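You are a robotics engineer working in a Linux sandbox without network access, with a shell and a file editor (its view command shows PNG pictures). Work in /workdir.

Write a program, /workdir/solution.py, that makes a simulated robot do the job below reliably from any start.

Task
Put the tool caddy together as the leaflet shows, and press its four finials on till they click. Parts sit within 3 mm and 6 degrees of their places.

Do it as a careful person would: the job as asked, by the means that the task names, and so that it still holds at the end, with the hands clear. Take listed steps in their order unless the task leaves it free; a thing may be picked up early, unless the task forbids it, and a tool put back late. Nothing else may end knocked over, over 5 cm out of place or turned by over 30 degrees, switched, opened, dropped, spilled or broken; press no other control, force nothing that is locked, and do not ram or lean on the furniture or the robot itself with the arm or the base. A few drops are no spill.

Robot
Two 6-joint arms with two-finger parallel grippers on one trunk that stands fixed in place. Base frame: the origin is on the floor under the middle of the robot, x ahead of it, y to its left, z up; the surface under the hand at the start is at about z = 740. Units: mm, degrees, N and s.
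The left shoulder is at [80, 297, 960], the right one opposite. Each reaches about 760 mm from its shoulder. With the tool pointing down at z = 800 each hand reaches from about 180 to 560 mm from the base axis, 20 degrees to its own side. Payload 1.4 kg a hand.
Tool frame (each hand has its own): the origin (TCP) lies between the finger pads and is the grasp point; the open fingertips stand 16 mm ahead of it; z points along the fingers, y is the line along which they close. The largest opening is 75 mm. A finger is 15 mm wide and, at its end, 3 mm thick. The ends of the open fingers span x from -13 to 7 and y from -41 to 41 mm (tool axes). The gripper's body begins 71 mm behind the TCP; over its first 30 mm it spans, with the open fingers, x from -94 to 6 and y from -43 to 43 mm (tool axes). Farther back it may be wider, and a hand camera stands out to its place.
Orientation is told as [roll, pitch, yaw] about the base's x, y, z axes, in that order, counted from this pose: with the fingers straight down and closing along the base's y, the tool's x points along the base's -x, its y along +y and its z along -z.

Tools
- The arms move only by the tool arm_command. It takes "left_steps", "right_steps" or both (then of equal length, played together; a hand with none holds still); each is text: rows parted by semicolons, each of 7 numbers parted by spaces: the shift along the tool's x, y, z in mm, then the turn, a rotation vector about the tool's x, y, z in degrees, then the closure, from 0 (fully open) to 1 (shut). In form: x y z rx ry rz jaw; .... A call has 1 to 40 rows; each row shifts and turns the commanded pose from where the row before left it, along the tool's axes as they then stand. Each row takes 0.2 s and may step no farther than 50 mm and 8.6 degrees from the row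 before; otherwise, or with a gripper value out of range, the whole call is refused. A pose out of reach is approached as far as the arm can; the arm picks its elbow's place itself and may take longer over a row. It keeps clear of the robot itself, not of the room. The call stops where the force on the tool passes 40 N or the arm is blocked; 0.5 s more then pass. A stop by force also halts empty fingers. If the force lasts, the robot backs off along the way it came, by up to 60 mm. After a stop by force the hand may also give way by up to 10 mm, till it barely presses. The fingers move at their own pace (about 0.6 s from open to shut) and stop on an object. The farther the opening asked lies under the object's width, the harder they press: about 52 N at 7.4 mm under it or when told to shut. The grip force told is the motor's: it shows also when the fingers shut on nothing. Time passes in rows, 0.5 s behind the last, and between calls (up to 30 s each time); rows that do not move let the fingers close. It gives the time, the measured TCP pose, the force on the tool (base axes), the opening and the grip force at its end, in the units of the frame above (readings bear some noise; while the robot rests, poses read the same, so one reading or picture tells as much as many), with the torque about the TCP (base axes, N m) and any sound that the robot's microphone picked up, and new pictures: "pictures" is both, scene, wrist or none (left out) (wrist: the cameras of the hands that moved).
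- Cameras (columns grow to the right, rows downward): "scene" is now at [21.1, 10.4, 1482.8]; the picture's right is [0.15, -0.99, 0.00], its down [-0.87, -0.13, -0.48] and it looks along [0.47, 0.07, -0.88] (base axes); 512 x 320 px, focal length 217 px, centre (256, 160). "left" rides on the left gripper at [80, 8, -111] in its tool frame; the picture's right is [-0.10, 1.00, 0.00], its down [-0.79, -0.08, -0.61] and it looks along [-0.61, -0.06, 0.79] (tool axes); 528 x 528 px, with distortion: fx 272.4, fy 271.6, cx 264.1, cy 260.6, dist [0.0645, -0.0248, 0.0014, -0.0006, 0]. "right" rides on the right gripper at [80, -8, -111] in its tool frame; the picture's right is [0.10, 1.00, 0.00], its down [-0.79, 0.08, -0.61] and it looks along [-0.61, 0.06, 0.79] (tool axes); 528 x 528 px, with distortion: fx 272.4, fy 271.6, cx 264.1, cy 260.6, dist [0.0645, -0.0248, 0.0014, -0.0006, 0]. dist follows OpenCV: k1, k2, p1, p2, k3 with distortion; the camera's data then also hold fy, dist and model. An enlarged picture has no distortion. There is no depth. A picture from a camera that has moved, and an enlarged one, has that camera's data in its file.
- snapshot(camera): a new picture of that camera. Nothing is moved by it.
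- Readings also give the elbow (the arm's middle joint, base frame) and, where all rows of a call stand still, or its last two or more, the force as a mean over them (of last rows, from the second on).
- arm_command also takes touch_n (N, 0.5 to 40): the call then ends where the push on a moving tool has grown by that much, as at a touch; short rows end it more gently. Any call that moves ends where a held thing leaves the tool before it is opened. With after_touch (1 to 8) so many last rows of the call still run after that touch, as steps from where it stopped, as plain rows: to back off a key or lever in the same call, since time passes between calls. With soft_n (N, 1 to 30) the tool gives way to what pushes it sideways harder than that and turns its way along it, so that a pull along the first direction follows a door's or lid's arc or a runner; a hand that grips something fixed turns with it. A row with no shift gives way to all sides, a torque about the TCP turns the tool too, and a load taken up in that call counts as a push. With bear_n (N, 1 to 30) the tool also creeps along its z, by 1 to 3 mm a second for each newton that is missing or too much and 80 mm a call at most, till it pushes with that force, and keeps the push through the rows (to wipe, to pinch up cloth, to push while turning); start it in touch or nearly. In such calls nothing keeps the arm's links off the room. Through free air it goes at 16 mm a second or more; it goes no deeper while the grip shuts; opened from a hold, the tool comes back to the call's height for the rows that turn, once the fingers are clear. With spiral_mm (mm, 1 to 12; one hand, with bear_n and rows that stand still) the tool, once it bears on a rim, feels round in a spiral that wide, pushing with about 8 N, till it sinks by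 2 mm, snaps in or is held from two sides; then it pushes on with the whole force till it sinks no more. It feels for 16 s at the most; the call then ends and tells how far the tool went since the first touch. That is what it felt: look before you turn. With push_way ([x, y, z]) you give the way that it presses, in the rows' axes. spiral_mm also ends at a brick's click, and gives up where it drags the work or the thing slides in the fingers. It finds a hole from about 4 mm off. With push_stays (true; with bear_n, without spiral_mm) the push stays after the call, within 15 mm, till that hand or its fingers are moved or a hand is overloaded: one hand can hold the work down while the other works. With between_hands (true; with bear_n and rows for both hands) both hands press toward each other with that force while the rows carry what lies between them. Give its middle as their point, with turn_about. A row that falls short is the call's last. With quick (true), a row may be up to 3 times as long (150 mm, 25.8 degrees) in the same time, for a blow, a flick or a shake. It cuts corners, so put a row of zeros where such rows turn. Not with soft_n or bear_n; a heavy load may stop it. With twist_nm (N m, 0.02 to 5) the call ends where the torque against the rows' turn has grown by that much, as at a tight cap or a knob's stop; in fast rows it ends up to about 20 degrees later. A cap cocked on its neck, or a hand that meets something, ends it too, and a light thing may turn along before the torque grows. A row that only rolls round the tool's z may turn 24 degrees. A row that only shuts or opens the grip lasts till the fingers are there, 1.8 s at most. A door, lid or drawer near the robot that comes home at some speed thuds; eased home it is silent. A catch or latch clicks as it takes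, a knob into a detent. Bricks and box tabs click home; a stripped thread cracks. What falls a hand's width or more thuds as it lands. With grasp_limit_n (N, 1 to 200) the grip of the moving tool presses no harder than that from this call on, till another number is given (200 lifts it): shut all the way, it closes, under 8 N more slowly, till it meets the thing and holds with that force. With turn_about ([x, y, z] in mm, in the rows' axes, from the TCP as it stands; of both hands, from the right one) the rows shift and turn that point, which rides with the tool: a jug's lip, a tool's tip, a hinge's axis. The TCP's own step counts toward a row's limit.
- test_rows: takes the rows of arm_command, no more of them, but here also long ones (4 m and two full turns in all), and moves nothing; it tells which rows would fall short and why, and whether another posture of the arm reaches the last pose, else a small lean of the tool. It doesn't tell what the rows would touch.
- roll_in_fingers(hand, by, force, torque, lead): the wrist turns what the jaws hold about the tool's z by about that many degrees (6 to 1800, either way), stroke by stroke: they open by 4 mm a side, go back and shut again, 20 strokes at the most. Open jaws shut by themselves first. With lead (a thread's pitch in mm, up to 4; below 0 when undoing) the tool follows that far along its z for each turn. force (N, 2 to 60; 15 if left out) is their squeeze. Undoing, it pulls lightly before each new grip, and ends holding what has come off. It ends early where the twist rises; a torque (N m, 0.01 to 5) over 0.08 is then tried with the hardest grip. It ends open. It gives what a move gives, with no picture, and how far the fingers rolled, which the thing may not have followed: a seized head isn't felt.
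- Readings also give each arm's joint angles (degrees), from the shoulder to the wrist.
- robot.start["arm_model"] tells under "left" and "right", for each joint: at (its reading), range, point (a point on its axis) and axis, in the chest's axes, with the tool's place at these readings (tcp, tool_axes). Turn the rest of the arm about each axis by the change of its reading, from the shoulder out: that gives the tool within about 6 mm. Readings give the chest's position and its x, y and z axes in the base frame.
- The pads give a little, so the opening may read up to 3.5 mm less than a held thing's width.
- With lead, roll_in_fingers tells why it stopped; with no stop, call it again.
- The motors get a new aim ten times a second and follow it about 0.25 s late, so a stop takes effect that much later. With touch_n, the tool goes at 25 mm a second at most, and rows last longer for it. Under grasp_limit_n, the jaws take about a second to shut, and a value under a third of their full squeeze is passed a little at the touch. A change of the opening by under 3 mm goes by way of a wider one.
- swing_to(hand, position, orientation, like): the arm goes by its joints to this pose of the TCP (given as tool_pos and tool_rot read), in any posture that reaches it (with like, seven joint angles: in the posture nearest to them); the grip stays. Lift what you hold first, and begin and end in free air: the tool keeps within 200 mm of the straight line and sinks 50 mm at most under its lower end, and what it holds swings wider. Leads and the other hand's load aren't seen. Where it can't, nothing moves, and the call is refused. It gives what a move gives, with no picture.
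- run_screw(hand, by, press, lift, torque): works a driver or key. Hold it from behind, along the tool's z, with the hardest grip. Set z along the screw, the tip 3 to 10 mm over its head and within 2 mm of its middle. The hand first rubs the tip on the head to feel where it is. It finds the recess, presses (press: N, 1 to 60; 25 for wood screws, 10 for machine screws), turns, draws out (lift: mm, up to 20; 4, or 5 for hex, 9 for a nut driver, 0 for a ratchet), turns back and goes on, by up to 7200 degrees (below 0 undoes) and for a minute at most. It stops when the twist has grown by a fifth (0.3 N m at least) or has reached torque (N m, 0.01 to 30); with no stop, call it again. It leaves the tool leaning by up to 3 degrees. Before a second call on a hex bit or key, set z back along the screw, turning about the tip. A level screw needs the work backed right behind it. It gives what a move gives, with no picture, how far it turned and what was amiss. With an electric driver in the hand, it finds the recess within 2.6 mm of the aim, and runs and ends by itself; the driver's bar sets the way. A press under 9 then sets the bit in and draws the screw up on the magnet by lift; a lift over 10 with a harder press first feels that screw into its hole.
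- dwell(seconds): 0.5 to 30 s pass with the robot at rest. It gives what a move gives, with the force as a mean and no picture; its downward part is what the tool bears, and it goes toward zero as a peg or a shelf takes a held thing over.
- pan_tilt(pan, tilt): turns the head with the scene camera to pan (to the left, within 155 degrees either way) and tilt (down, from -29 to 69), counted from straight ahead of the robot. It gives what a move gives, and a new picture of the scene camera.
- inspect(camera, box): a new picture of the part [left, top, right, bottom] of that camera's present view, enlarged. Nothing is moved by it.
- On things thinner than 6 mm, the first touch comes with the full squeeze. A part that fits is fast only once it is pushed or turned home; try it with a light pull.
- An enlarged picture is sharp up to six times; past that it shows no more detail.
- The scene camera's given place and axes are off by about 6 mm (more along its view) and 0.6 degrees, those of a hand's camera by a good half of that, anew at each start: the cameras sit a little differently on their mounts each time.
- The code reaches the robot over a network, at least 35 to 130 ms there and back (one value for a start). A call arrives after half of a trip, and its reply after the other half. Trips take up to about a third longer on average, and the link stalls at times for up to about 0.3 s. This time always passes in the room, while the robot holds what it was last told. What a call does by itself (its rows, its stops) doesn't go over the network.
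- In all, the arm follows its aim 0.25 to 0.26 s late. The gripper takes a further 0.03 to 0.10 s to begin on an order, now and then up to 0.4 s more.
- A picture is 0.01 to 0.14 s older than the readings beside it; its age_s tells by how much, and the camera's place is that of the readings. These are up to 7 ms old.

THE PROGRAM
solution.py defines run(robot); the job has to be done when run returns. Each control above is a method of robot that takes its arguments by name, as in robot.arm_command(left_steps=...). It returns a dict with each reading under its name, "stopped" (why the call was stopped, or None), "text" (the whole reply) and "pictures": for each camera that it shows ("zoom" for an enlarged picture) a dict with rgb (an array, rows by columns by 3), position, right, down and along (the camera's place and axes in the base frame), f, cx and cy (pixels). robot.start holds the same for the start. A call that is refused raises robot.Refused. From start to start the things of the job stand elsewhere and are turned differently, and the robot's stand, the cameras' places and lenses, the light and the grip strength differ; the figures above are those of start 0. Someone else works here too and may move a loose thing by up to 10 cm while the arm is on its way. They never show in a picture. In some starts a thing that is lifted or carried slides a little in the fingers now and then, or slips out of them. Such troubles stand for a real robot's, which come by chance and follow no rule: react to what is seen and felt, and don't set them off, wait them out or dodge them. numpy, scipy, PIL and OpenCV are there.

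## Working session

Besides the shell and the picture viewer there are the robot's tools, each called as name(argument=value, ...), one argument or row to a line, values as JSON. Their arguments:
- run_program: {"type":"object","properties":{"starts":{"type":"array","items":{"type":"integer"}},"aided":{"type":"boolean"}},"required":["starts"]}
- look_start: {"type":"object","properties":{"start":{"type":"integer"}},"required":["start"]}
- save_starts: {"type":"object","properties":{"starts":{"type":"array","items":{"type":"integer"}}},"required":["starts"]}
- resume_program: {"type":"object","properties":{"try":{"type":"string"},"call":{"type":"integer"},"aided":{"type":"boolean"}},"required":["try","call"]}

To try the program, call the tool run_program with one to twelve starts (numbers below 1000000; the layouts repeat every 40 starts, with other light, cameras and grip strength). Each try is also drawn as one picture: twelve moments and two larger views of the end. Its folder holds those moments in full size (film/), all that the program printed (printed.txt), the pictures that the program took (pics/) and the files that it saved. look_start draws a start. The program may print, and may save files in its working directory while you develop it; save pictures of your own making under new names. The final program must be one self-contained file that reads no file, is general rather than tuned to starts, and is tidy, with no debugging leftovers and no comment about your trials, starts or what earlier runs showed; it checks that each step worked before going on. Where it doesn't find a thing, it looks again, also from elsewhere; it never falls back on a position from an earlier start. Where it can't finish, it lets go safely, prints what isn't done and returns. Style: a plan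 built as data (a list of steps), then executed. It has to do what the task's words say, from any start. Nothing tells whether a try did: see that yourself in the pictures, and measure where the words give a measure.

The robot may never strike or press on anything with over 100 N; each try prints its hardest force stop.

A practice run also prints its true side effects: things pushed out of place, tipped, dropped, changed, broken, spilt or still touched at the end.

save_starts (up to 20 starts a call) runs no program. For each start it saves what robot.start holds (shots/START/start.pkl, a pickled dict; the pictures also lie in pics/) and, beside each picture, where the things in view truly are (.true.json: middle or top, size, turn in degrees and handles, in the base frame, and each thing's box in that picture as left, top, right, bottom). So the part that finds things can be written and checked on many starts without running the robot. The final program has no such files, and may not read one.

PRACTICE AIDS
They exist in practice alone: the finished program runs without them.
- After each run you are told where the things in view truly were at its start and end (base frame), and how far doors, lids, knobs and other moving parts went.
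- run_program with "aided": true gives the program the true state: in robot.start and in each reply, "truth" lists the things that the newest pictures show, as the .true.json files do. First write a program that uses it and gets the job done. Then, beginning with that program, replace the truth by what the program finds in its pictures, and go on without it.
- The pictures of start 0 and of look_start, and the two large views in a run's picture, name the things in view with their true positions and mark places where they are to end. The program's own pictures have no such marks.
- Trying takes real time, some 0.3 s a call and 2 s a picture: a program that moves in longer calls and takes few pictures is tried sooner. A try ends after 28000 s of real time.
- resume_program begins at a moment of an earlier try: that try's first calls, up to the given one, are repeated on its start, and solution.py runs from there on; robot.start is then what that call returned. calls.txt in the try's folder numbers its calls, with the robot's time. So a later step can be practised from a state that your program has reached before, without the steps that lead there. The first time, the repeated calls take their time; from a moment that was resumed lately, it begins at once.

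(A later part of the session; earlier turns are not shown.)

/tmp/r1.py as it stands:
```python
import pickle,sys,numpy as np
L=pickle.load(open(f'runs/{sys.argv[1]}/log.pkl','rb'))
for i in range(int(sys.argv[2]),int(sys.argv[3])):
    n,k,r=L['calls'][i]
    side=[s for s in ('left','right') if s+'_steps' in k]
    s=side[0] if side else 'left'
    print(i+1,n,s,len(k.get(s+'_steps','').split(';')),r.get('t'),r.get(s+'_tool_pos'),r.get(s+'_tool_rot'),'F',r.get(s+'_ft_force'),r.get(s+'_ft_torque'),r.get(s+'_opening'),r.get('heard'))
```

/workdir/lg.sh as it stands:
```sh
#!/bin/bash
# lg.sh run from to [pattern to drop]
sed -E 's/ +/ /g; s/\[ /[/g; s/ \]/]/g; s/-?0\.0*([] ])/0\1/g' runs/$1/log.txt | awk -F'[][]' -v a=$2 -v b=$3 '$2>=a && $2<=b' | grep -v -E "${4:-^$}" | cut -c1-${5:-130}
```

run_program(
  starts=[32,33,34,35,36,37,38,39,320,325,329,339],
)

```text
start 32: the program ran to its end; ended at 1097 s after 674 calls; force stops 0; side effects: none; picture: runs/035_start32/film.png
truly, at the start (base frame, mm): caddy base middle [503.0, 81.0, 748.0], turned -130.0 degrees; grooved post middle [477.0, -209.0, 793.0], turned -110.0 degrees; grooved post middle [458.0, -263.0, 793.0], turned 160.0 degrees; grooved post middle [438.0, -318.0, 793.0], turned -20.0 degrees; grooved post middle [419.0, -373.0, 793.0], turned -110.0 degrees; cross divider middle [349.0, 320.0, 777.0], turned -79.0 degrees; short panel middle [431.0, 336.0, 781.0], turned -79.0 degrees; long panel middle [514.0, 352.0, 781.0], turned -79.0 degrees; cross divider middle [390.0, 328.0, 777.0], turned -79.0 degrees; short panel middle [472.0, 344.0, 781.0], turned -79.0 degrees; long panel middle [555.0, 360.0, 781.0], turned -79.0 degrees; handle board middle [596.0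, 368.0, 807.0], turned -79.0 degrees; turned finial middle [550.0, -131.0, 753.0], turned 63.0 degrees; turned finial middle [429.0, -95.0, 753.0], turned 41.0 degrees; turned finial middle [280.0, -255.0, 753.0], turned 102.0 degrees; turned finial middle [317.0, -73.0, 753.0], turned 42.0 degrees
truly, at the end (base frame, mm): caddy base middle [381.0, 56.0, 748.0], turned -130.0 degrees; grooved post middle [394.0, 153.0, 789.0], turned -130.0 degrees; grooved post middle [475.0, 85.0, 789.0], turned 140.0 degrees; grooved post middle [368.0, -41.0, 789.0], turned 50.0 degrees; grooved post middle [286.0, 27.0, 789.0], turned -40.0 degrees; cross divider middle [361.0, 34.0, 780.0], turned -40.0 degrees; short panel middle [327.0, -7.0, 791.0], turned -40.0 degrees; long panel middle [421.0, 22.0, 791.0], turned 50.0 degrees; cross divider middle [398.0, 78.0, 780.0], turned -40.0 degrees; short panel middle [434.0, 120.0, 791.0], turned -40.0 degrees; long panel middle [339.0, 90.0, 791.0], turned 50.0 degrees; handle board middle [379.0, 56.0, 817.0], turned 49.0 degrees; turned finial middle [394.0, 153.0, 839.0], turned 68.0 degrees; turned finial middle [286.0, 27.0, 839.0], turned 117.0 degrees; turned finial middle [367.0, -41.0, 839.0], turned 28.0 degrees; turned finial middle [475.0, 85.0, 839.0], turned 74.0 degrees
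The caddy is put together.
real 1604 s, calls 674

start 33: the program ran to its end; ended at 1183 s after 733 calls; force stops 0; side effects: none; picture: runs/035_start33/film.png
truly, at the start (base frame, mm): caddy base middle [475.0, 3.0, 748.0], turned -18.0 degrees; grooved post middle [610.0, -178.0, 793.0], turned -105.0 degrees; grooved post middle [595.0, -235.0, 793.0], turned 165.0 degrees; grooved post middle [580.0, -291.0, 793.0], turned -15.0 degrees; grooved post middle [566.0, -347.0, 793.0], turned -105.0 degrees; cross divider middle [432.0, 190.0, 777.0], turned -62.0 degrees; short panel middle [506.0, 230.0, 781.0], turned -62.0 degrees; long panel middle [580.0, 269.0, 781.0], turned -62.0 degrees; cross divider middle [469.0, 210.0, 777.0], turned -62.0 degrees; short panel middle [543.0, 250.0, 781.0], turned -62.0 degrees; long panel middle [617.0, 289.0, 781.0], turned -62.0 degrees; handle board middle [654.0, 309.0, 807.0], turned -62.0 degrees; turned finial middle [318.0, -71.0, 753.0], turned 95.0 degrees; turned finial middle [366.0, -327.0, 753.0], turned 17.0 degrees; turned finial middle [417.0, -293.0, 753.0], turned -163.0 degrees; turned finial middle [389.0, -222.0, 753.0], turned -157.0 degrees
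truly, at the end (base frame, mm): caddy base middle [412.0, -26.0, 748.0], turned -18.0 degrees; grooved post middle [316.0, -50.0, 789.0], turned -19.0 degrees; grooved post middle [508.0, -2.0, 789.0], turned 162.0 degrees; grooved post middle [474.0, -103.0, 789.0], turned 72.0 degrees; grooved post middle [350.0, 50.0, 789.0], turned -109.0 degrees; cross divider middle [438.0, -35.0, 780.0], turned -108.0 degrees; short panel middle [491.0, -52.0, 791.0], turned -109.0 degrees; long panel middle [395.0, -77.0, 791.0], turned -18.0 degrees; cross divider middle [385.0, -17.0, 780.0], turned -108.0 degrees; short panel middle [333.0, 0.0, 791.0], turned -109.0 degrees; long panel middle [430.0, 24.0, 791.0], turned -18.0 degrees; handle board middle [412.0, -26.0, 817.0], turned -19.0 degrees; turned finial middle [316.0, -50.0, 839.0], turned 52.0 degrees; turned finial middle [350.0, 50.0, 839.0], turned 151.0 degrees; turned finial middle [508.0, -2.0, 839.0], turned -133.0 degrees; turned finial middle [474.0, -103.0, 839.0], turned 124.0 degrees
The caddy is put together.
real 1686 s, calls 733

start 34: the program ran to its end; ended at 1103 s after 686 calls; force stops 0; side effects: none; picture: runs/035_start34/film.png
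truly, at the start (base frame, mm): caddy base middle [364.0, 162.0, 748.0], turned 141.0 degrees; grooved post middle [389.0, -138.0, 793.0], turned -91.0 degrees; grooved post middle [388.0, -196.0, 793.0], turned 179.0 degrees; grooved post middle [387.0, -254.0, 793.0], turned -1.0 degrees; grooved post middle [386.0, -312.0, 793.0], turned -91.0 degrees; cross divider middle [234.0, 349.0, 777.0], turned -64.0 degrees; short panel middle [309.0, 386.0, 781.0], turned -64.0 degrees; long panel middle [385.0, 422.0, 781.0], turned -64.0 degrees; cross divider middle [272.0, 368.0, 777.0], turned -64.0 degrees; short panel middle [347.0, 404.0, 781.0], turned -64.0 degrees; long panel middle [423.0, 441.0, 781.0], turned -64.0 degrees; handle board middle [461.0, 459.0, 807.0], turned -64.0 degrees; turned finial middle [550.0, -1.0, 753.0], turned -158.0 degrees; turned finial middle [495.0, -146.0, 753.0], turned 72.0 degrees; turned finial middle [476.0, -29.0, 753.0], turned -46.0 degrees; turned finial middle [220.0, -74.0, 753.0], turned -103.0 degrees
truly, at the end (base frame, mm): caddy base middle [364.0, 106.0, 748.0], turned 141.0 degrees; grooved post middle [332.0, 200.0, 789.0], turned -129.0 degrees; grooved post middle [462.0, 96.0, 789.0], turned 142.0 degrees; grooved post middle [396.0, 13.0, 789.0], turned 51.0 degrees; grooved post middle [265.0, 117.0, 789.0], turned -39.0 degrees; cross divider middle [386.0, 90.0, 780.0], turned 52.0 degrees; short panel middle [428.0, 54.0, 791.0], turned 52.0 degrees; long panel middle [330.0, 65.0, 791.0], turned -39.0 degrees; cross divider middle [341.0, 124.0, 780.0], turned 52.0 degrees; short panel middle [298.0, 158.0, 791.0], turned 51.0 degrees; long panel middle [396.0, 148.0, 791.0], turned -38.0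 degrees; handle board middle [363.0, 108.0, 817.0], turned -38.0 degrees; turned finial middle [462.0, 96.0, 839.0], turned 176.0 degrees; turned finial middle [265.0, 117.0, 839.0], turned 164.0 degrees; turned finial middle [396.0, 13.0, 839.0], turned 33.0 degrees; turned finial middle [332.0, 200.0, 839.0], turned -151.0 degrees
Trouble in the step 'press the four finials on': the fingers did not shut on the finial.
The caddy is put together.
real 1679 s, calls 686

start 35: the program ran to its end; ended at 1048 s after 657 calls; force stops 0; side effects: none; picture: runs/035_start35/film.png
truly, at the start (base frame, mm): caddy base middle [414.0, 104.0, 748.0], turned -76.0 degrees; grooved post middle [510.0, -102.0, 793.0], turned -81.0 degrees; grooved post middle [520.0, -159.0, 793.0], turned -171.0 degrees; grooved post middle [529.0, -217.0, 793.0], turned 9.0 degrees; grooved post middle [539.0, -274.0, 793.0], turned -81.0 degrees; cross divider middle [265.0, 342.0, 777.0], turned -92.0 degrees; short panel middle [349.0, 339.0, 781.0], turned -92.0 degrees; long panel middle [433.0, 337.0, 781.0], turned -92.0 degrees; cross divider middle [307.0, 340.0, 777.0], turned -92.0 degrees; short panel middle [391.0, 338.0, 781.0], turned -92.0 degrees; long panel middle [475.0, 335.0, 781.0], turned -92.0 degrees; handle board middle [517.0, 334.0, 807.0], turned -92.0 degrees; turned finial middle [283.0, 9.0, 753.0], turned 60.0 degrees; turned finial middle [366.0, -261.0, 753.0], turned -62.0 degrees; turned finial middle [248.0, -199.0, 753.0], turned -20.0 degrees; turned finial middle [223.0, -53.0, 753.0], turned 70.0 degrees
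truly, at the end (base frame, mm): caddy base middle [356.0, 104.0, 748.0], turned -45.0 degrees; grooved post middle [334.0, 200.0, 789.0], turned -135.0 degrees; grooved post middle [452.0, 83.0, 789.0], turned 135.0 degrees; grooved post middle [377.0, 8.0, 789.0], turned 45.0 degrees; grooved post middle [259.0, 125.0, 789.0], turned -45.0 degrees; cross divider middle [335.0, 124.0, 780.0], turned -135.0 degrees; short panel middle [414.0, 45.0, 791.0], turned -135.0 degrees; long panel middle [318.0, 66.0, 791.0], turned 135.0 degrees; cross divider middle [375.0, 84.0, 780.0], turned -135.0 degrees; short panel middle [297.0, 163.0, 791.0], turned -135.0 degrees; long panel middle [393.0, 142.0, 791.0], turned 135.0 degrees; handle board middle [355.0, 104.0, 817.0], turned 136.0 degrees; turned finial middle [334.0, 200.0, 839.0], turned 111.0 degrees; turned finial middle [377.0, 8.0, 839.0], turned 14.0 degrees; turned finial middle [452.0, 83.0, 839.0], turned 67.0 degrees; turned finial middle [259.0, 125.0, 839.0], turned 23.0 degrees
The caddy is put together.
real 1599 s, calls 657

start 36: the program ran to its end; ended at 1183 s after 718 calls; force stops 0; side effects: none; picture: runs/035_start36/film.png
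truly, at the start (base frame, mm): caddy base middle [519.0, 235.0, 748.0], turned -177.0 degrees; grooved post middle [450.0, 4.0, 793.0], turned -98.0 degrees; grooved post middle [442.0, -54.0, 793.0], turned 172.0 degrees; grooved post middle [433.0, -111.0, 793.0], turned -8.0 degrees; grooved post middle [425.0, -169.0, 793.0], turned -98.0 degrees; cross divider middle [411.0, 385.0, 777.0], turned -76.0 degrees; short panel middle [492.0, 406.0, 781.0], turned -76.0 degrees; long panel middle [573.0, 426.0, 781.0], turned -76.0 degrees; cross divider middle [451.0, 395.0, 777.0], turned -76.0 degrees; short panel middle [533.0, 416.0, 781.0], turned -76.0 degrees; long panel middle [614.0, 437.0, 781.0], turned -76.0 degrees; handle board middle [655.0, 447.0, 807.0], turned -76.0 degrees; turned finial middle [533.0, 126.0, 753.0], turned -3.0 degrees; turned finial middle [586.0, -287.0, 753.0], turned 174.0 degrees; turned finial middle [374.0, -279.0, 753.0], turned -7.0 degrees; turned finial middle [689.0, -165.0, 753.0], turned -125.0 degrees
truly, at the end (base frame, mm): caddy base middle [424.0, 244.0, 748.0], turned -177.0 degrees; grooved post middle [504.0, 301.0, 789.0], turned -177.0 degrees; grooved post middle [510.0, 195.0, 789.0], turned 93.0 degrees; grooved post middle [338.0, 292.0, 789.0], turned -87.0 degrees; grooved post middle [344.0, 187.0, 789.0], turned 3.0 degrees; cross divider middle [452.0, 245.0, 780.0], turned -87.0 degrees; short panel middle [507.0, 247.0, 791.0], turned 92.0 degrees; long panel middle [426.0, 191.0, 791.0], turned -177.0 degrees; cross divider middle [396.0, 242.0, 780.0], turned -87.0 degrees; short panel middle [341.0, 240.0, 791.0], turned 93.0 degrees; long panel middle [421.0, 296.0, 791.0], turned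 -177.0 degrees; handle board middle [423.0, 244.0, 817.0], turned -177.0 degrees; turned finial middle [510.0, 195.0, 839.0], turned 60.0 degrees; turned finial middle [344.0, 187.0, 839.0], turned -124.0 degrees; turned finial middle [338.0, 292.0, 839.0], turned 161.0 degrees; turned finial middle [504.0, 301.0, 839.0], turned 26.0 degrees
The caddy is put together.
real 1697 s, calls 718

start 37: the program ran to its end; ended at 934 s after 568 calls; force stops 0; side effects: none; picture: runs/035_start37/film.png
truly, at the start (base frame, mm): caddy base middle [347.0, 180.0, 748.0], turned 13.0 degrees; grooved post middle [534.0, -75.0, 793.0], turned -92.0 degrees; grooved post middle [532.0, -133.0, 793.0], turned 178.0 degrees; grooved post middle [530.0, -191.0, 793.0], turned -2.0 degrees; grooved post middle [529.0, -249.0, 793.0], turned -92.0 degrees; cross divider middle [307.0, 392.0, 777.0], turned -96.0 degrees; short panel middle [390.0, 383.0, 781.0], turned -96.0 degrees; long panel middle [474.0, 374.0, 781.0], turned -96.0 degrees; cross divider middle [349.0, 387.0, 777.0], turned -96.0 degrees; short panel middle [432.0, 378.0, 781.0], turned -96.0 degrees; long panel middle [516.0, 369.0, 781.0], turned -96.0 degrees; handle board middle [557.0, 364.0, 807.0], turned -96.0 degrees; turned finial middle [431.0, -351.0, 753.0], turned 91.0 degrees; turned finial middle [414.0, -296.0, 753.0], turned 92.0 degrees; turned finial middle [533.0, 12.0, 753.0], turned -82.0 degrees; turned finial middle [360.0, -147.0, 753.0], turned -109.0 degrees
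truly, at the end (base frame, mm): caddy base middle [350.0, 34.0, 748.0], turned 14.0 degrees; grooved post middle [282.0, -37.0, 789.0], turned 13.0 degrees; grooved post middle [418.0, 105.0, 789.0], turned -166.0 degrees; grooved post middle [444.0, 3.0, 789.0], turned 104.0 degrees; grooved post middle [257.0, 66.0, 789.0], turned -76.0 degrees; cross divider middle [378.0, 40.0, 780.0], turned 104.0 degrees; short panel middle [431.0, 53.0, 791.0], turned 104.0 degrees; long panel middle [363.0, -17.0, 791.0], turned -167.0 degrees; cross divider middle [323.0, 28.0, 780.0], turned 104.0 degrees; short panel middle [270.0, 14.0, 791.0], turned 104.0 degrees; long panel middle [338.0, 86.0, 791.0], turned -166.0 degrees; handle board middle [350.0, 34.0, 817.0], turned -168.0 degrees; turned finial middle [282.0, -37.0, 839.0], turned 150.0 degrees; turned finial middle [257.0, 66.0, 839.0], turned 150.0 degrees; turned finial middle [444.0, 3.0, 839.0], turned -53.0 degrees; turned finial middle [418.0, 105.0, 839.0], turned -18.0 degrees
The caddy is put together.
real 1436 s, calls 568

start 38: the program ran to its end; ended at 996 s after 632 calls; force stops 0; side effects: none; picture: runs/035_start38/film.png
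truly, at the start (base frame, mm): caddy base middle [586.0, 59.0, 748.0], turned 91.0 degrees; grooved post middle [437.0, -144.0, 793.0], turned -69.0 degrees; grooved post middle [458.0, -198.0, 793.0], turned -159.0 degrees; grooved post middle [478.0, -252.0, 793.0], turned 21.0 degrees; grooved post middle [499.0, -306.0, 793.0], turned -69.0 degrees; cross divider middle [356.0, 254.0, 777.0], turned -71.0 degrees; short panel middle [436.0, 280.0, 781.0], turned -71.0 degrees; long panel middle [516.0, 307.0, 781.0], turned -71.0 degrees; cross divider middle [396.0, 267.0, 777.0], turned -71.0 degrees; short panel middle [476.0, 294.0, 781.0], turned -71.0 degrees; long panel middle [556.0, 321.0, 781.0], turned -71.0 degrees; handle board middle [595.0, 334.0, 807.0], turned -71.0 degrees; turned finial middle [567.0, -196.0, 753.0], turned 90.0 degrees; turned finial middle [615.0, -208.0, 753.0], turned -171.0 degrees; turned finial middle [284.0, -283.0, 753.0], turned 30.0 degrees; turned finial middle [523.0, -463.0, 753.0], turned 105.0 degrees
truly, at the end (base frame, mm): caddy base middle [384.0, 58.0, 748.0], turned 118.0 degrees; grooved post middle [298.0, 107.0, 789.0], turned -62.0 degrees; grooved post middle [393.0, 156.0, 789.0], turned -152.0 degrees; grooved post middle [376.0, -40.0, 789.0], turned 28.0 degrees; cross divider middle [371.0, 82.0, 780.0], turned 28.0 degrees; short panel middle [423.0, -15.0, 791.0], turned 28.0 degrees; long panel middle [431.0, 83.0, 791.0], turned -62.0 degrees; cross divider middle [398.0, 32.0, 780.0], turned 28.0 degrees; short panel middle [346.0, 132.0, 791.0], turned 28.0 degrees; long panel middle [337.0, 34.0, 791.0], turned -62.0 degrees; handle board middle [384.0, 57.0, 817.0], turned 119.0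 degrees; turned finial middle [470.0, 9.0, 839.0], turned 135.0 degrees; turned finial middle [393.0, 156.0, 839.0], turned -115.0 degrees; turned finial middle [376.0, -40.0, 839.0], turned -62.0 degrees; turned finial middle [298.0, 107.0, 839.0], turned -178.0 degrees; panel rack middle [475.0, 291.0, 750.0], turned -71.0 degrees
The caddy is put together.
real 1523 s, calls 632

start 39: the program ran to its end; ended at 1286 s after 728 calls; force stops 0; side effects: none; picture: runs/035_start39/film.png
truly, at the start (base frame, mm): caddy base middle [491.0, 60.0, 748.0], turned 21.0 degrees; grooved post middle [525.0, -113.0, 793.0], turned -95.0 degrees; grooved post middle [520.0, -170.0, 793.0], turned 175.0 degrees; grooved post middle [515.0, -228.0, 793.0], turned -5.0 degrees; grooved post middle [510.0, -286.0, 793.0], turned -95.0 degrees; cross divider middle [456.0, 365.0, 777.0], turned -91.0 degrees; short panel middle [540.0, 364.0, 781.0], turned -91.0 degrees; long panel middle [624.0, 363.0, 781.0], turned -91.0 degrees; cross divider middle [498.0, 364.0, 777.0], turned -91.0 degrees; short panel middle [582.0, 363.0, 781.0], turned -91.0 degrees; long panel middle [666.0, 362.0, 781.0], turned -91.0 degrees; handle board middle [708.0, 361.0, 807.0], turned -91.0 degrees; turned finial middle [424.0, -222.0, 753.0], turned 74.0 degrees; turned finial middle [369.0, -161.0, 753.0], turned -29.0 degrees; turned finial middle [672.0, -159.0, 753.0], turned 103.0 degrees; panel rack middle [582.0, 363.0, 750.0], turned -91.0 degrees
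truly, at the end (base frame, mm): caddy base middle [398.0, 1.0, 748.0], turned 81.0 degrees; grooved post middle [359.0, 92.0, 789.0], turned -99.0 degrees; grooved post middle [464.0, 75.0, 789.0], turned 171.0 degrees; grooved post middle [438.0, -89.0, 789.0], turned 82.0 degrees; grooved post middle [333.0, -72.0, 789.0], turned -9.0 degrees; cross divider middle [393.0, -27.0, 780.0], turned 171.0 degrees; short panel middle [411.0, 83.0, 791.0], turned 171.0 degrees; long panel middle [451.0, -7.0, 791.0], turned 81.0 degrees; cross divider middle [402.0, 29.0, 780.0], turned 171.0 degrees; short panel middle [385.0, -81.0, 791.0], turned 171.0 degrees; long panel middle [346.0, 10.0, 791.0], turned 81.0 degrees; handle board middle [397.0, 1.0, 817.0], turned 81.0 degrees; turned finial middle [438.0, -89.0, 839.0], turned 102.0 degrees; turned finial middle [333.0, -72.0, 839.0], turned 102.0 degrees; turned finial middle [464.0, 75.0, 839.0], turned 117.0 degrees; turned finial middle [359.0, 92.0, 839.0], turned -78.0 degrees
The caddy is put together.
real 1740 s, calls 728

start 320: the program ran to its end; ended at 941 s after 566 calls; force stops 0; side effects: none; picture: runs/035_start320/film.png
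truly, at the start (base frame, mm): caddy base middle [406.0, 79.0, 748.0], turned -66.0 degrees; grooved post middle [449.0, -109.0, 793.0], turned -102.0 degrees; grooved post middle [437.0, -165.0, 793.0], turned 168.0 degrees; grooved post middle [424.0, -222.0, 793.0], turned -12.0 degrees; grooved post middle [412.0, -279.0, 793.0], turned -102.0 degrees; cross divider middle [285.0, 377.0, 777.0], turned -101.0 degrees; short panel middle [367.0, 361.0, 781.0], turned -101.0 degrees; long panel middle [450.0, 346.0, 781.0], turned -101.0 degrees; cross divider middle [326.0, 369.0, 777.0], turned -101.0 degrees; short panel middle [409.0, 354.0, 781.0], turned -101.0 degrees; long panel middle [491.0, 338.0, 781.0], turned -101.0 degrees; handle board middle [533.0, 331.0, 807.0], turned -101.0 degrees; turned finial middle [561.0, 34.0, 753.0], turned -20.0 degrees; turned finial middle [245.0, 214.0, 753.0], turned -156.0 degrees; turned finial middle [251.0, -160.0, 753.0], turned 30.0 degrees; turned finial middle [249.0, -79.0, 753.0], turned -6.0 degrees
truly, at the end (base frame, mm): caddy base middle [407.0, 79.0, 748.0], turned -66.0 degrees; grooved post middle [421.0, 176.0, 789.0], turned -155.0 degrees; grooved post middle [489.0, 25.0, 789.0], turned 114.0 degrees; grooved post middle [392.0, -19.0, 789.0], turned 25.0 degrees; grooved post middle [324.0, 133.0, 789.0], turned -66.0 degrees; cross divider middle [417.0, 53.0, 780.0], turned -156.0 degrees; short panel middle [440.0, 3.0, 791.0], turned -156.0 degrees; long panel middle [455.0, 101.0, 791.0], turned 114.0 degrees; cross divider middle [394.0, 104.0, 780.0], turned -156.0 degrees; short panel middle [372.0, 154.0, 791.0], turned -156.0 degrees; long panel middle [358.0, 57.0, 791.0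], turned 114.0 degrees; handle board middle [406.0, 78.0, 817.0], turned 114.0 degrees; turned finial middle [489.0, 25.0, 839.0], turned 47.0 degrees; turned finial middle [324.0, 133.0, 839.0], turned 1.0 degrees; turned finial middle [392.0, -19.0, 839.0], turned -1.0 degrees; turned finial middle [421.0, 176.0, 839.0], turned 137.0 degrees
The caddy is put together.
real 1445 s, calls 566

start 325: the program ran to its end; ended at 912 s after 559 calls; force stops 0; side effects: none; picture: runs/035_start325/film.png
truly, at the start (base frame, mm): caddy base middle [331.0, 149.0, 748.0], turned -173.0 degrees; grooved post middle [378.0, -87.0, 793.0], turned -77.0 degrees; grooved post middle [391.0, -143.0, 793.0], turned -167.0 degrees; grooved post middle [404.0, -200.0, 793.0], turned 13.0 degrees; grooved post middle [417.0, -256.0, 793.0], turned -77.0 degrees; cross divider middle [274.0, 423.0, 777.0], turned -96.0 degrees; short panel middle [357.0, 414.0, 781.0], turned -96.0 degrees; long panel middle [440.0, 405.0, 781.0], turned -96.0 degrees; cross divider middle [315.0, 418.0, 777.0], turned -96.0 degrees; short panel middle [399.0, 409.0, 781.0], turned -96.0 degrees; long panel middle [482.0, 400.0, 781.0], turned -96.0 degrees; handle board middle [524.0, 395.0, 807.0], turned -96.0 degrees; turned finial middle [384.0, 23.0, 753.0], turned 40.0 degrees; turned finial middle [481.0, 27.0, 753.0], turned -132.0 degrees; turned finial middle [456.0, -319.0, 753.0], turned 180.0 degrees; turned finial middle [311.0, -7.0, 753.0], turned -134.0 degrees
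truly, at the end (base frame, mm): caddy base middle [331.0, 149.0, 748.0], turned -173.0 degrees; grooved post middle [242.0, 192.0, 789.0], turned -83.0 degrees; grooved post middle [407.0, 212.0, 789.0], turned -173.0 degrees; grooved post middle [420.0, 106.0, 789.0], turned 97.0 degrees; grooved post middle [255.0, 86.0, 789.0], turned 7.0 degrees; cross divider middle [303.0, 145.0, 780.0], turned 97.0 degrees; short panel middle [249.0, 139.0, 791.0], turned 97.0 degrees; long panel middle [325.0, 202.0, 791.0], turned -173.0 degrees; cross divider middle [358.0, 152.0, 780.0], turned 97.0 degrees; short panel middle [413.0, 158.0, 791.0], turned 97.0 degrees; long panel middle [337.0, 96.0, 791.0], turned -173.0 degrees; handle board middle [330.0, 149.0, 817.0], turned -173.0 degrees; turned finial middle [407.0, 212.0, 839.0], turned 121.0 degrees; turned finial middle [420.0, 106.0, 839.0], turned -171.0 degrees; turned finial middle [242.0, 192.0, 839.0], turned -129.0 degrees; turned finial middle [255.0, 86.0, 839.0], turned 163.0 degrees
The caddy is put together.
real 1493 s, calls 559

start 329: the program ran to its end; ended at 1060 s after 648 calls; force stops 0; side effects: none; picture: runs/035_start329/film.png
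truly, at the start (base frame, mm): caddy base middle [390.0, 60.0, 748.0], turned 17.0 degrees; grooved post middle [421.0, -133.0, 793.0], turned -101.0 degrees; grooved post middle [410.0, -190.0, 793.0], turned 169.0 degrees; grooved post middle [399.0, -247.0, 793.0], turned -11.0 degrees; grooved post middle [389.0, -304.0, 793.0], turned -101.0 degrees; cross divider middle [339.0, 307.0, 777.0], turned -89.0 degrees; short panel middle [423.0, 308.0, 781.0], turned -89.0 degrees; long panel middle [507.0, 309.0, 781.0], turned -89.0 degrees; cross divider middle [381.0, 308.0, 777.0], turned -89.0 degrees; short panel middle [465.0, 309.0, 781.0], turned -89.0 degrees; long panel middle [549.0, 310.0, 781.0], turned -89.0 degrees; handle board middle [591.0, 310.0, 807.0], turned -89.0 degrees; turned finial middle [444.0, 197.0, 753.0], turned 114.0 degrees; turned finial middle [231.0, 177.0, 753.0], turned -155.0 degrees; turned finial middle [542.0, 9.0, 753.0], turned -94.0 degrees; turned finial middle [285.0, -211.0, 753.0], turned -135.0 degrees
truly, at the end (base frame, mm): caddy base middle [359.0, 28.0, 748.0], turned 17.0 degrees; grooved post middle [423.0, 103.0, 789.0], turned -163.0 degrees; grooved post middle [455.0, 2.0, 789.0], turned 107.0 degrees; grooved post middle [295.0, -47.0, 789.0], turned 17.0 degrees; grooved post middle [264.0, 55.0, 789.0], turned -73.0 degrees; cross divider middle [385.0, 36.0, 780.0], turned 107.0 degrees; short panel middle [439.0, 52.0, 791.0], turned 108.0 degrees; long panel middle [343.0, 79.0, 791.0], turned -163.0 degrees; cross divider middle [332.0, 20.0, 780.0], turned 107.0 degrees; short panel middle [279.0, 4.0, 791.0], turned 107.0 degrees; long panel middle [374.0, -23.0, 791.0], turned -163.0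 degrees; handle board middle [358.0, 28.0, 817.0], turned -163.0 degrees; turned finial middle [295.0, -47.0, 839.0], turned 11.0 degrees; turned finial middle [423.0, 103.0, 839.0], turned -78.0 degrees; turned finial middle [455.0, 2.0, 839.0], turned -49.0 degrees; turned finial middle [264.0, 55.0, 839.0], turned -52.0 degrees
The caddy is put together.
real 1566 s, calls 648

start 339: the program ran to its end; ended at 1125 s after 657 calls; force stops 0; side effects: none; picture: runs/035_start339/film.png
truly, at the start (base frame, mm): caddy base middle [281.0, 77.0, 748.0], turned -64.0 degrees; grooved post middle [382.0, -124.0, 793.0], turned -77.0 degrees; grooved post middle [395.0, -181.0, 793.0], turned -167.0 degrees; grooved post middle [407.0, -237.0, 793.0], turned 13.0 degrees; grooved post middle [420.0, -294.0, 793.0], turned -77.0 degrees; cross divider middle [176.0, 304.0, 777.0], turned -77.0 degrees; short panel middle [258.0, 323.0, 781.0], turned -77.0 degrees; long panel middle [340.0, 341.0, 781.0], turned -77.0 degrees; cross divider middle [217.0, 313.0, 777.0], turned -77.0 degrees; short panel middle [299.0, 332.0, 781.0], turned -77.0 degrees; long panel middle [381.0, 351.0, 781.0], turned -77.0 degrees; handle board middle [422.0, 360.0, 807.0], turned -77.0 degrees; turned finial middle [501.0, -172.0, 753.0], turned 179.0 degrees; turned finial middle [247.0, -231.0, 753.0], turned -179.0 degrees; turned finial middle [296.0, -134.0, 753.0], turned -149.0 degrees; turned finial middle [343.0, -387.0, 753.0], turned 17.0 degrees
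truly, at the end (base frame, mm): caddy base middle [308.0, 51.0, 748.0], turned -65.0 degrees; grooved post middle [295.0, -47.0, 789.0], turned 25.0 degrees; grooved post middle [320.0, 149.0, 789.0], turned -155.0 degrees; grooved post middle [392.0, -2.0, 789.0], turned 115.0 degrees; grooved post middle [224.0, 103.0, 789.0], turned -65.0 degrees; cross divider middle [320.0, 26.0, 780.0], turned -155.0 degrees; short panel middle [344.0, -24.0, 791.0], turned 25.0 degrees; long panel middle [259.0, 29.0, 791.0], turned -65.0 degrees; cross divider middle [296.0, 76.0, 780.0], turned 25.0 degrees; short panel middle [272.0, 126.0, 791.0], turned 25.0 degrees; long panel middle [357.0, 73.0, 791.0], turned -64.0 degrees; handle board middle [309.0, 51.0, 817.0], turned -65.0 degrees; turned finial middle [392.0, -2.0, 839.0], turned -130.0 degrees; turned finial middle [295.0, -47.0, 839.0], turned -77.0 degrees; turned finial middle [320.0, 149.0, 839.0], turned -1.0 degrees; turned finial middle [224.0, 103.0, 839.0], turned 100.0 degrees
The caddy is put together.
real 1650 s, calls 657
```

```bash
cd /workdir; for d in runs/035_*; do echo $d MISS $(grep -c MISS $d/log.txt) SHORT $(grep -c SHORT $d/log.txt) pecks $(grep -E "pre-grasp -?[12]" -c $d/log.txt) relift $(grep -E "lifted -?3" -c $d/log.txt) slides $(grep -c SLIDE $d/log.txt); done; grep -h -A2 "lifted" runs/035_*/log.txt | grep -A1 lifted | grep -o "panel rack s=0\.[0-9]" | sort | uniq -c; grep -h lifted runs/035_*/log.txt | awk '{print ($4>2||$4<-2)}' | sort | uniq -c; n=$(grep TROUBLE runs/035_start34/log.txt | head -1 | tr -d '[' | cut -d']' -f1); ./lg.sh 035_start34 $((n-16)) $((n+22)); grep -h MISS runs/035_*/log.txt
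```

```text
runs/035_start32 MISS 1 SHORT 0 pecks 5 relift 0 slides 3
runs/035_start320 MISS 0 SHORT 0 pecks 0 relift 0 slides 0
runs/035_start325 MISS 0 SHORT 1 pecks 0 relift 0 slides 0
runs/035_start329 MISS 0 SHORT 0 pecks 4 relift 0 slides 3
runs/035_start33 MISS 2 SHORT 0 pecks 0 relift 0 slides 3
runs/035_start339 MISS 0 SHORT 0 pecks 4 relift 0 slides 3
runs/035_start34 MISS 3 SHORT 0 pecks 0 relift 0 slides 1
runs/035_start35 MISS 1 SHORT 0 pecks 0 relift 0 slides 2
runs/035_start36 MISS 3 SHORT 0 pecks 0 relift 0 slides 4
runs/035_start37 MISS 0 SHORT 0 pecks 0 relift 0 slides 1
runs/035_start38 MISS 1 SHORT 0 pecks 0 relift 0 slides 3
runs/035_start39 MISS 1 SHORT 0 pecks 0 relift 0 slides 3
      4 panel rack s=0.5
     32 panel rack s=0.6
     35 panel rack s=0.7
      6 panel rack s=0.8
      7 panel rack s=0.9
    187 0
[594] obs357 l base s=0.55 [-0.1 -0.1 0.1] [0 0 -0.2] 0.3s
[594] obs358 r+l finial s=0.56 [-0.1 0 0.1] [0 0 0] 0.2s
[594] obs359 r+l finial s=0.48 [1.2 0.3 -0.5] [0.2 -0.1 0.1] 0.4s
[594] obs360 r+l post s=0.71 [0 0 0] [0 0 -0.1] 0.2s
[594] feet 2 [-0.12 -1.15 15.76] held [0.42 -0.06 2.82 -0.01 -0.23 -0.03]
[595] lower -7.0 [0.26 0.92 1.38] 6.9
[596] eased [-0.13 -1.22 2.85]
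[602] obs361 r finial s=0.81 [-0.5 -2.9 0.2] [0 0 0] 0.2s
[605] obs362 r finial s=0.76 [0.5 0 0.1] [0 0 0] 0.1s
[605] pre-grasp 0 [-0.06 0.39 0.93]
[608] down [-4.03 1.73 -5.4] [-0.45 -1.42 -0.13]
[610] opening 20.9
[610] TROUBLE the fingers did not shut on the finial 
[622] obs363 h base s=0.69 [-2.6 0.1 0.1] [0 0 -2.5] 0.6s
[623] obs364 h panel rack s=0.92 [0.9 -5.1 0] [0 0 -0.2] 0.2s
[624] obs365 h post rack s=0.78 [-0.5 -0.3 -0.1] [0 0 0.6] 0.2s
[624] base [363.15 106.64 756.] -38.5
[624] panel rack [345.98 404.51 760] -64.19
[624] post rack [387.22 -224.54 760] -91.39
[624] finial [220.16 -73.41 740] 0.0
[627] obs366 l finial s=0.85 [-4.2 0.5 0.6] [-0.1 0 0] 0.1s
[630] obs367 l finial s=0.82 [-0.2 -0.8 0.9] [-0.1 -0.1 0] 0.1s
[630] pre-grasp 0 [0.04 -0.03 -1.09]
[632] down [-0.06 0.99 1.14] [0.13 -0.15 -0.16]
[217] MISS divider
[219] MISS divider
[551] MISS handle board
[31] MISS post
[186] MISS post
[198] MISS post
[224] MISS divider
[127] MISS post
[420] MISS short panel
[439] MISS short panel
[354] MISS short panel
[328] MISS long panel
```

```bash
cd /workdir; python /tmp/r1.py 035_start34 602 611;  ./lg.sh 035_start34 596 601;  ./lg.sh 035_start34 624 626| grep JOB; grep JOB runs/035_start34/log.txt | tail -3;  ./lg.sh 035_start34 630 690 obs; grep -h -A6 "JOB finial" runs/03[25]*/log.txt >/dev/null; python - <<'E'
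import glob,re,numpy as np
v=[]
for f in glob.glob('runs/03[25]*/log.txt'):
    k=None
    for l in open(f):
        if 'JOB' in l or 'SLIDE' in l: k='JOB finial' in l
        if k and 'opening' in l: v.append(float(l.split()[-1]))
print(np.sort(v))
E
```

```text
603 arm_command right 6 949.1 [229.9, -52.7, 800.7] [2.9, 27.8, 29.9] F [4.4, 4.7, -3.1] [-0.12, 0.0, 0.11] 46.2 None
604 arm_command right 8 951.3 [227.6, -54.9, 787.1] [2.2, 28.1, 30.2] F [-0.5, 0.2, 1.4] [0.0, 0.08, -0.01] 46.2 None
605 snapshot left 1 None None None F None None None None
606 arm_command right 9 954.1 [219.7, -57.2, 760.6] [3.0, 26.6, 30.0] F [2.1, 1.7, 2.3] [-0.1, -0.03, 0.07] 46.2 None
607 arm_command right 6 955.8 [218.8, -57.4, 760.5] [2.9, 26.8, 30.0] F [3.7, 2.2, 2.8] [0.09, -0.11, 0.07] 46.2 None
608 arm_command right 6 957.6 [217.5, -58.4, 760.7] [2.8, 27.0, 29.9] F [2.2, -0.7, 5.0] [0.13, -0.14, 0.09] 46.2 None
609 arm_command right 3 958.8 [219.5, -58.3, 762.1] [2.8, 26.6, 29.7] F [0.0, 0.6, -0.7] [0.0, -0.03, -0.02] 46.2 None
610 arm_command right 1 959.9 [219.2, -58.5, 763.4] [2.8, 26.8, 29.7] F [0.3, 0.3, -1.2] [0.0, 0.0, 0.03] 20.9 None
611 arm_command right 3 961.1 [219.8, -59.0, 763.4] [2.8, 26.8, 29.6] F [-0.1, -0.5, -0.3] [0.01, 0.01, 0.0] 20.9 None
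[596] eased [-0.13 -1.22 2.85]
[525] JOB finial 11.27 right [475.63 -23.88 740.  ] [-2.08  0.   18.8 ] lean 10.0 [ 83. -53.  70.]
[565] JOB finial 8.96 right [549.18   3.4  740.  ] [-6.    0.   18.86] lean 30.0 [83. 53. 70.]
[648] JOB finial 12.06 left [305.07 -25.17 740.  ] [-2.08  0.   18.8 ] lean 10.0 [-83.  53.  70.]
[630] pre-grasp 0 [0.04 -0.03 -1.09]
[632] down [-0.06 0.99 1.14] [0.13 -0.15 -0.16]
[634] opening 23.2
[636] lifted 0 0 [-0.02, 0.03, 0.11]
[648] JOB finial 12.06 left [305.07 -25.17 740] [-2.08 0 18.8] lean 10 [-83. 53. 70]
[653] pre-grasp 0 [-0.44 1.55 -0.86]
[654] down [-0.67 1.59 -0.41] [0.06 -0.34 -0.07]
[656] opening 23.0
[658] lifted 0 0 [0.02, -0.07, 0.04]
[662] feet 2 [3.11 -1.03 55.2] held [1.11 0.01 0.48 0.11 0.05 0]
[664] settled (0, 0) [1.44 0.01 17.51]
[666] settled (0, 0) [0.09 0.54 19.25]
[669] feet 2 [-0.52 1.79 19.88] held [0.83 -0.04 0.97 0.25 0.41 -0.02]
[671] settled (0, 0) [-0.98 0.81 18.41]
[674] feet 2 [-1.17 0.96 18.52] held [0.76 -0.05 1.06 0.28 0.52 -0.04]
[675] lower -7.0 [-0.8 -0.28 1.07] 12.5
[676] eased [-0.78 0.01 1.56]
[20.9 22.7 22.8 22.9 22.9 22.9 22.9 22.9 22.9 23.  23.  23.  23.  23.
 23.  23.  23.  23.  23.  23.  23.1 23.1 23.1 23.1 23.1 23.1 23.1 23.1
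 23.1 23.1 23.1 23.2 23.2 23.2 23.2 23.2 23.2 23.2 23.2 23.2 23.2 23.2
 23.3 23.3 23.3 23.3 23.3 23.3 23.4 23.5 23.6 23.7 23.8 23.8 23.8 23.8
 23.9 24.  24.  24.1 24.1 24.1 24.1 24.1 24.2 24.2 24.2 24.2 24.2 24.2
 24.3 24.3 24.4 24.4 24.5 24.5 24.5 24.5 24.5 24.5 24.5 24.6 24.6 24.6
 24.6 24.6 24.6 24.7 24.7 24.7 24.7 24.7 24.7 24.7 24.8 24.8 24.8 24.8
 24.8 24.8 24.9 24.9 24.9 24.9 26.9]
```

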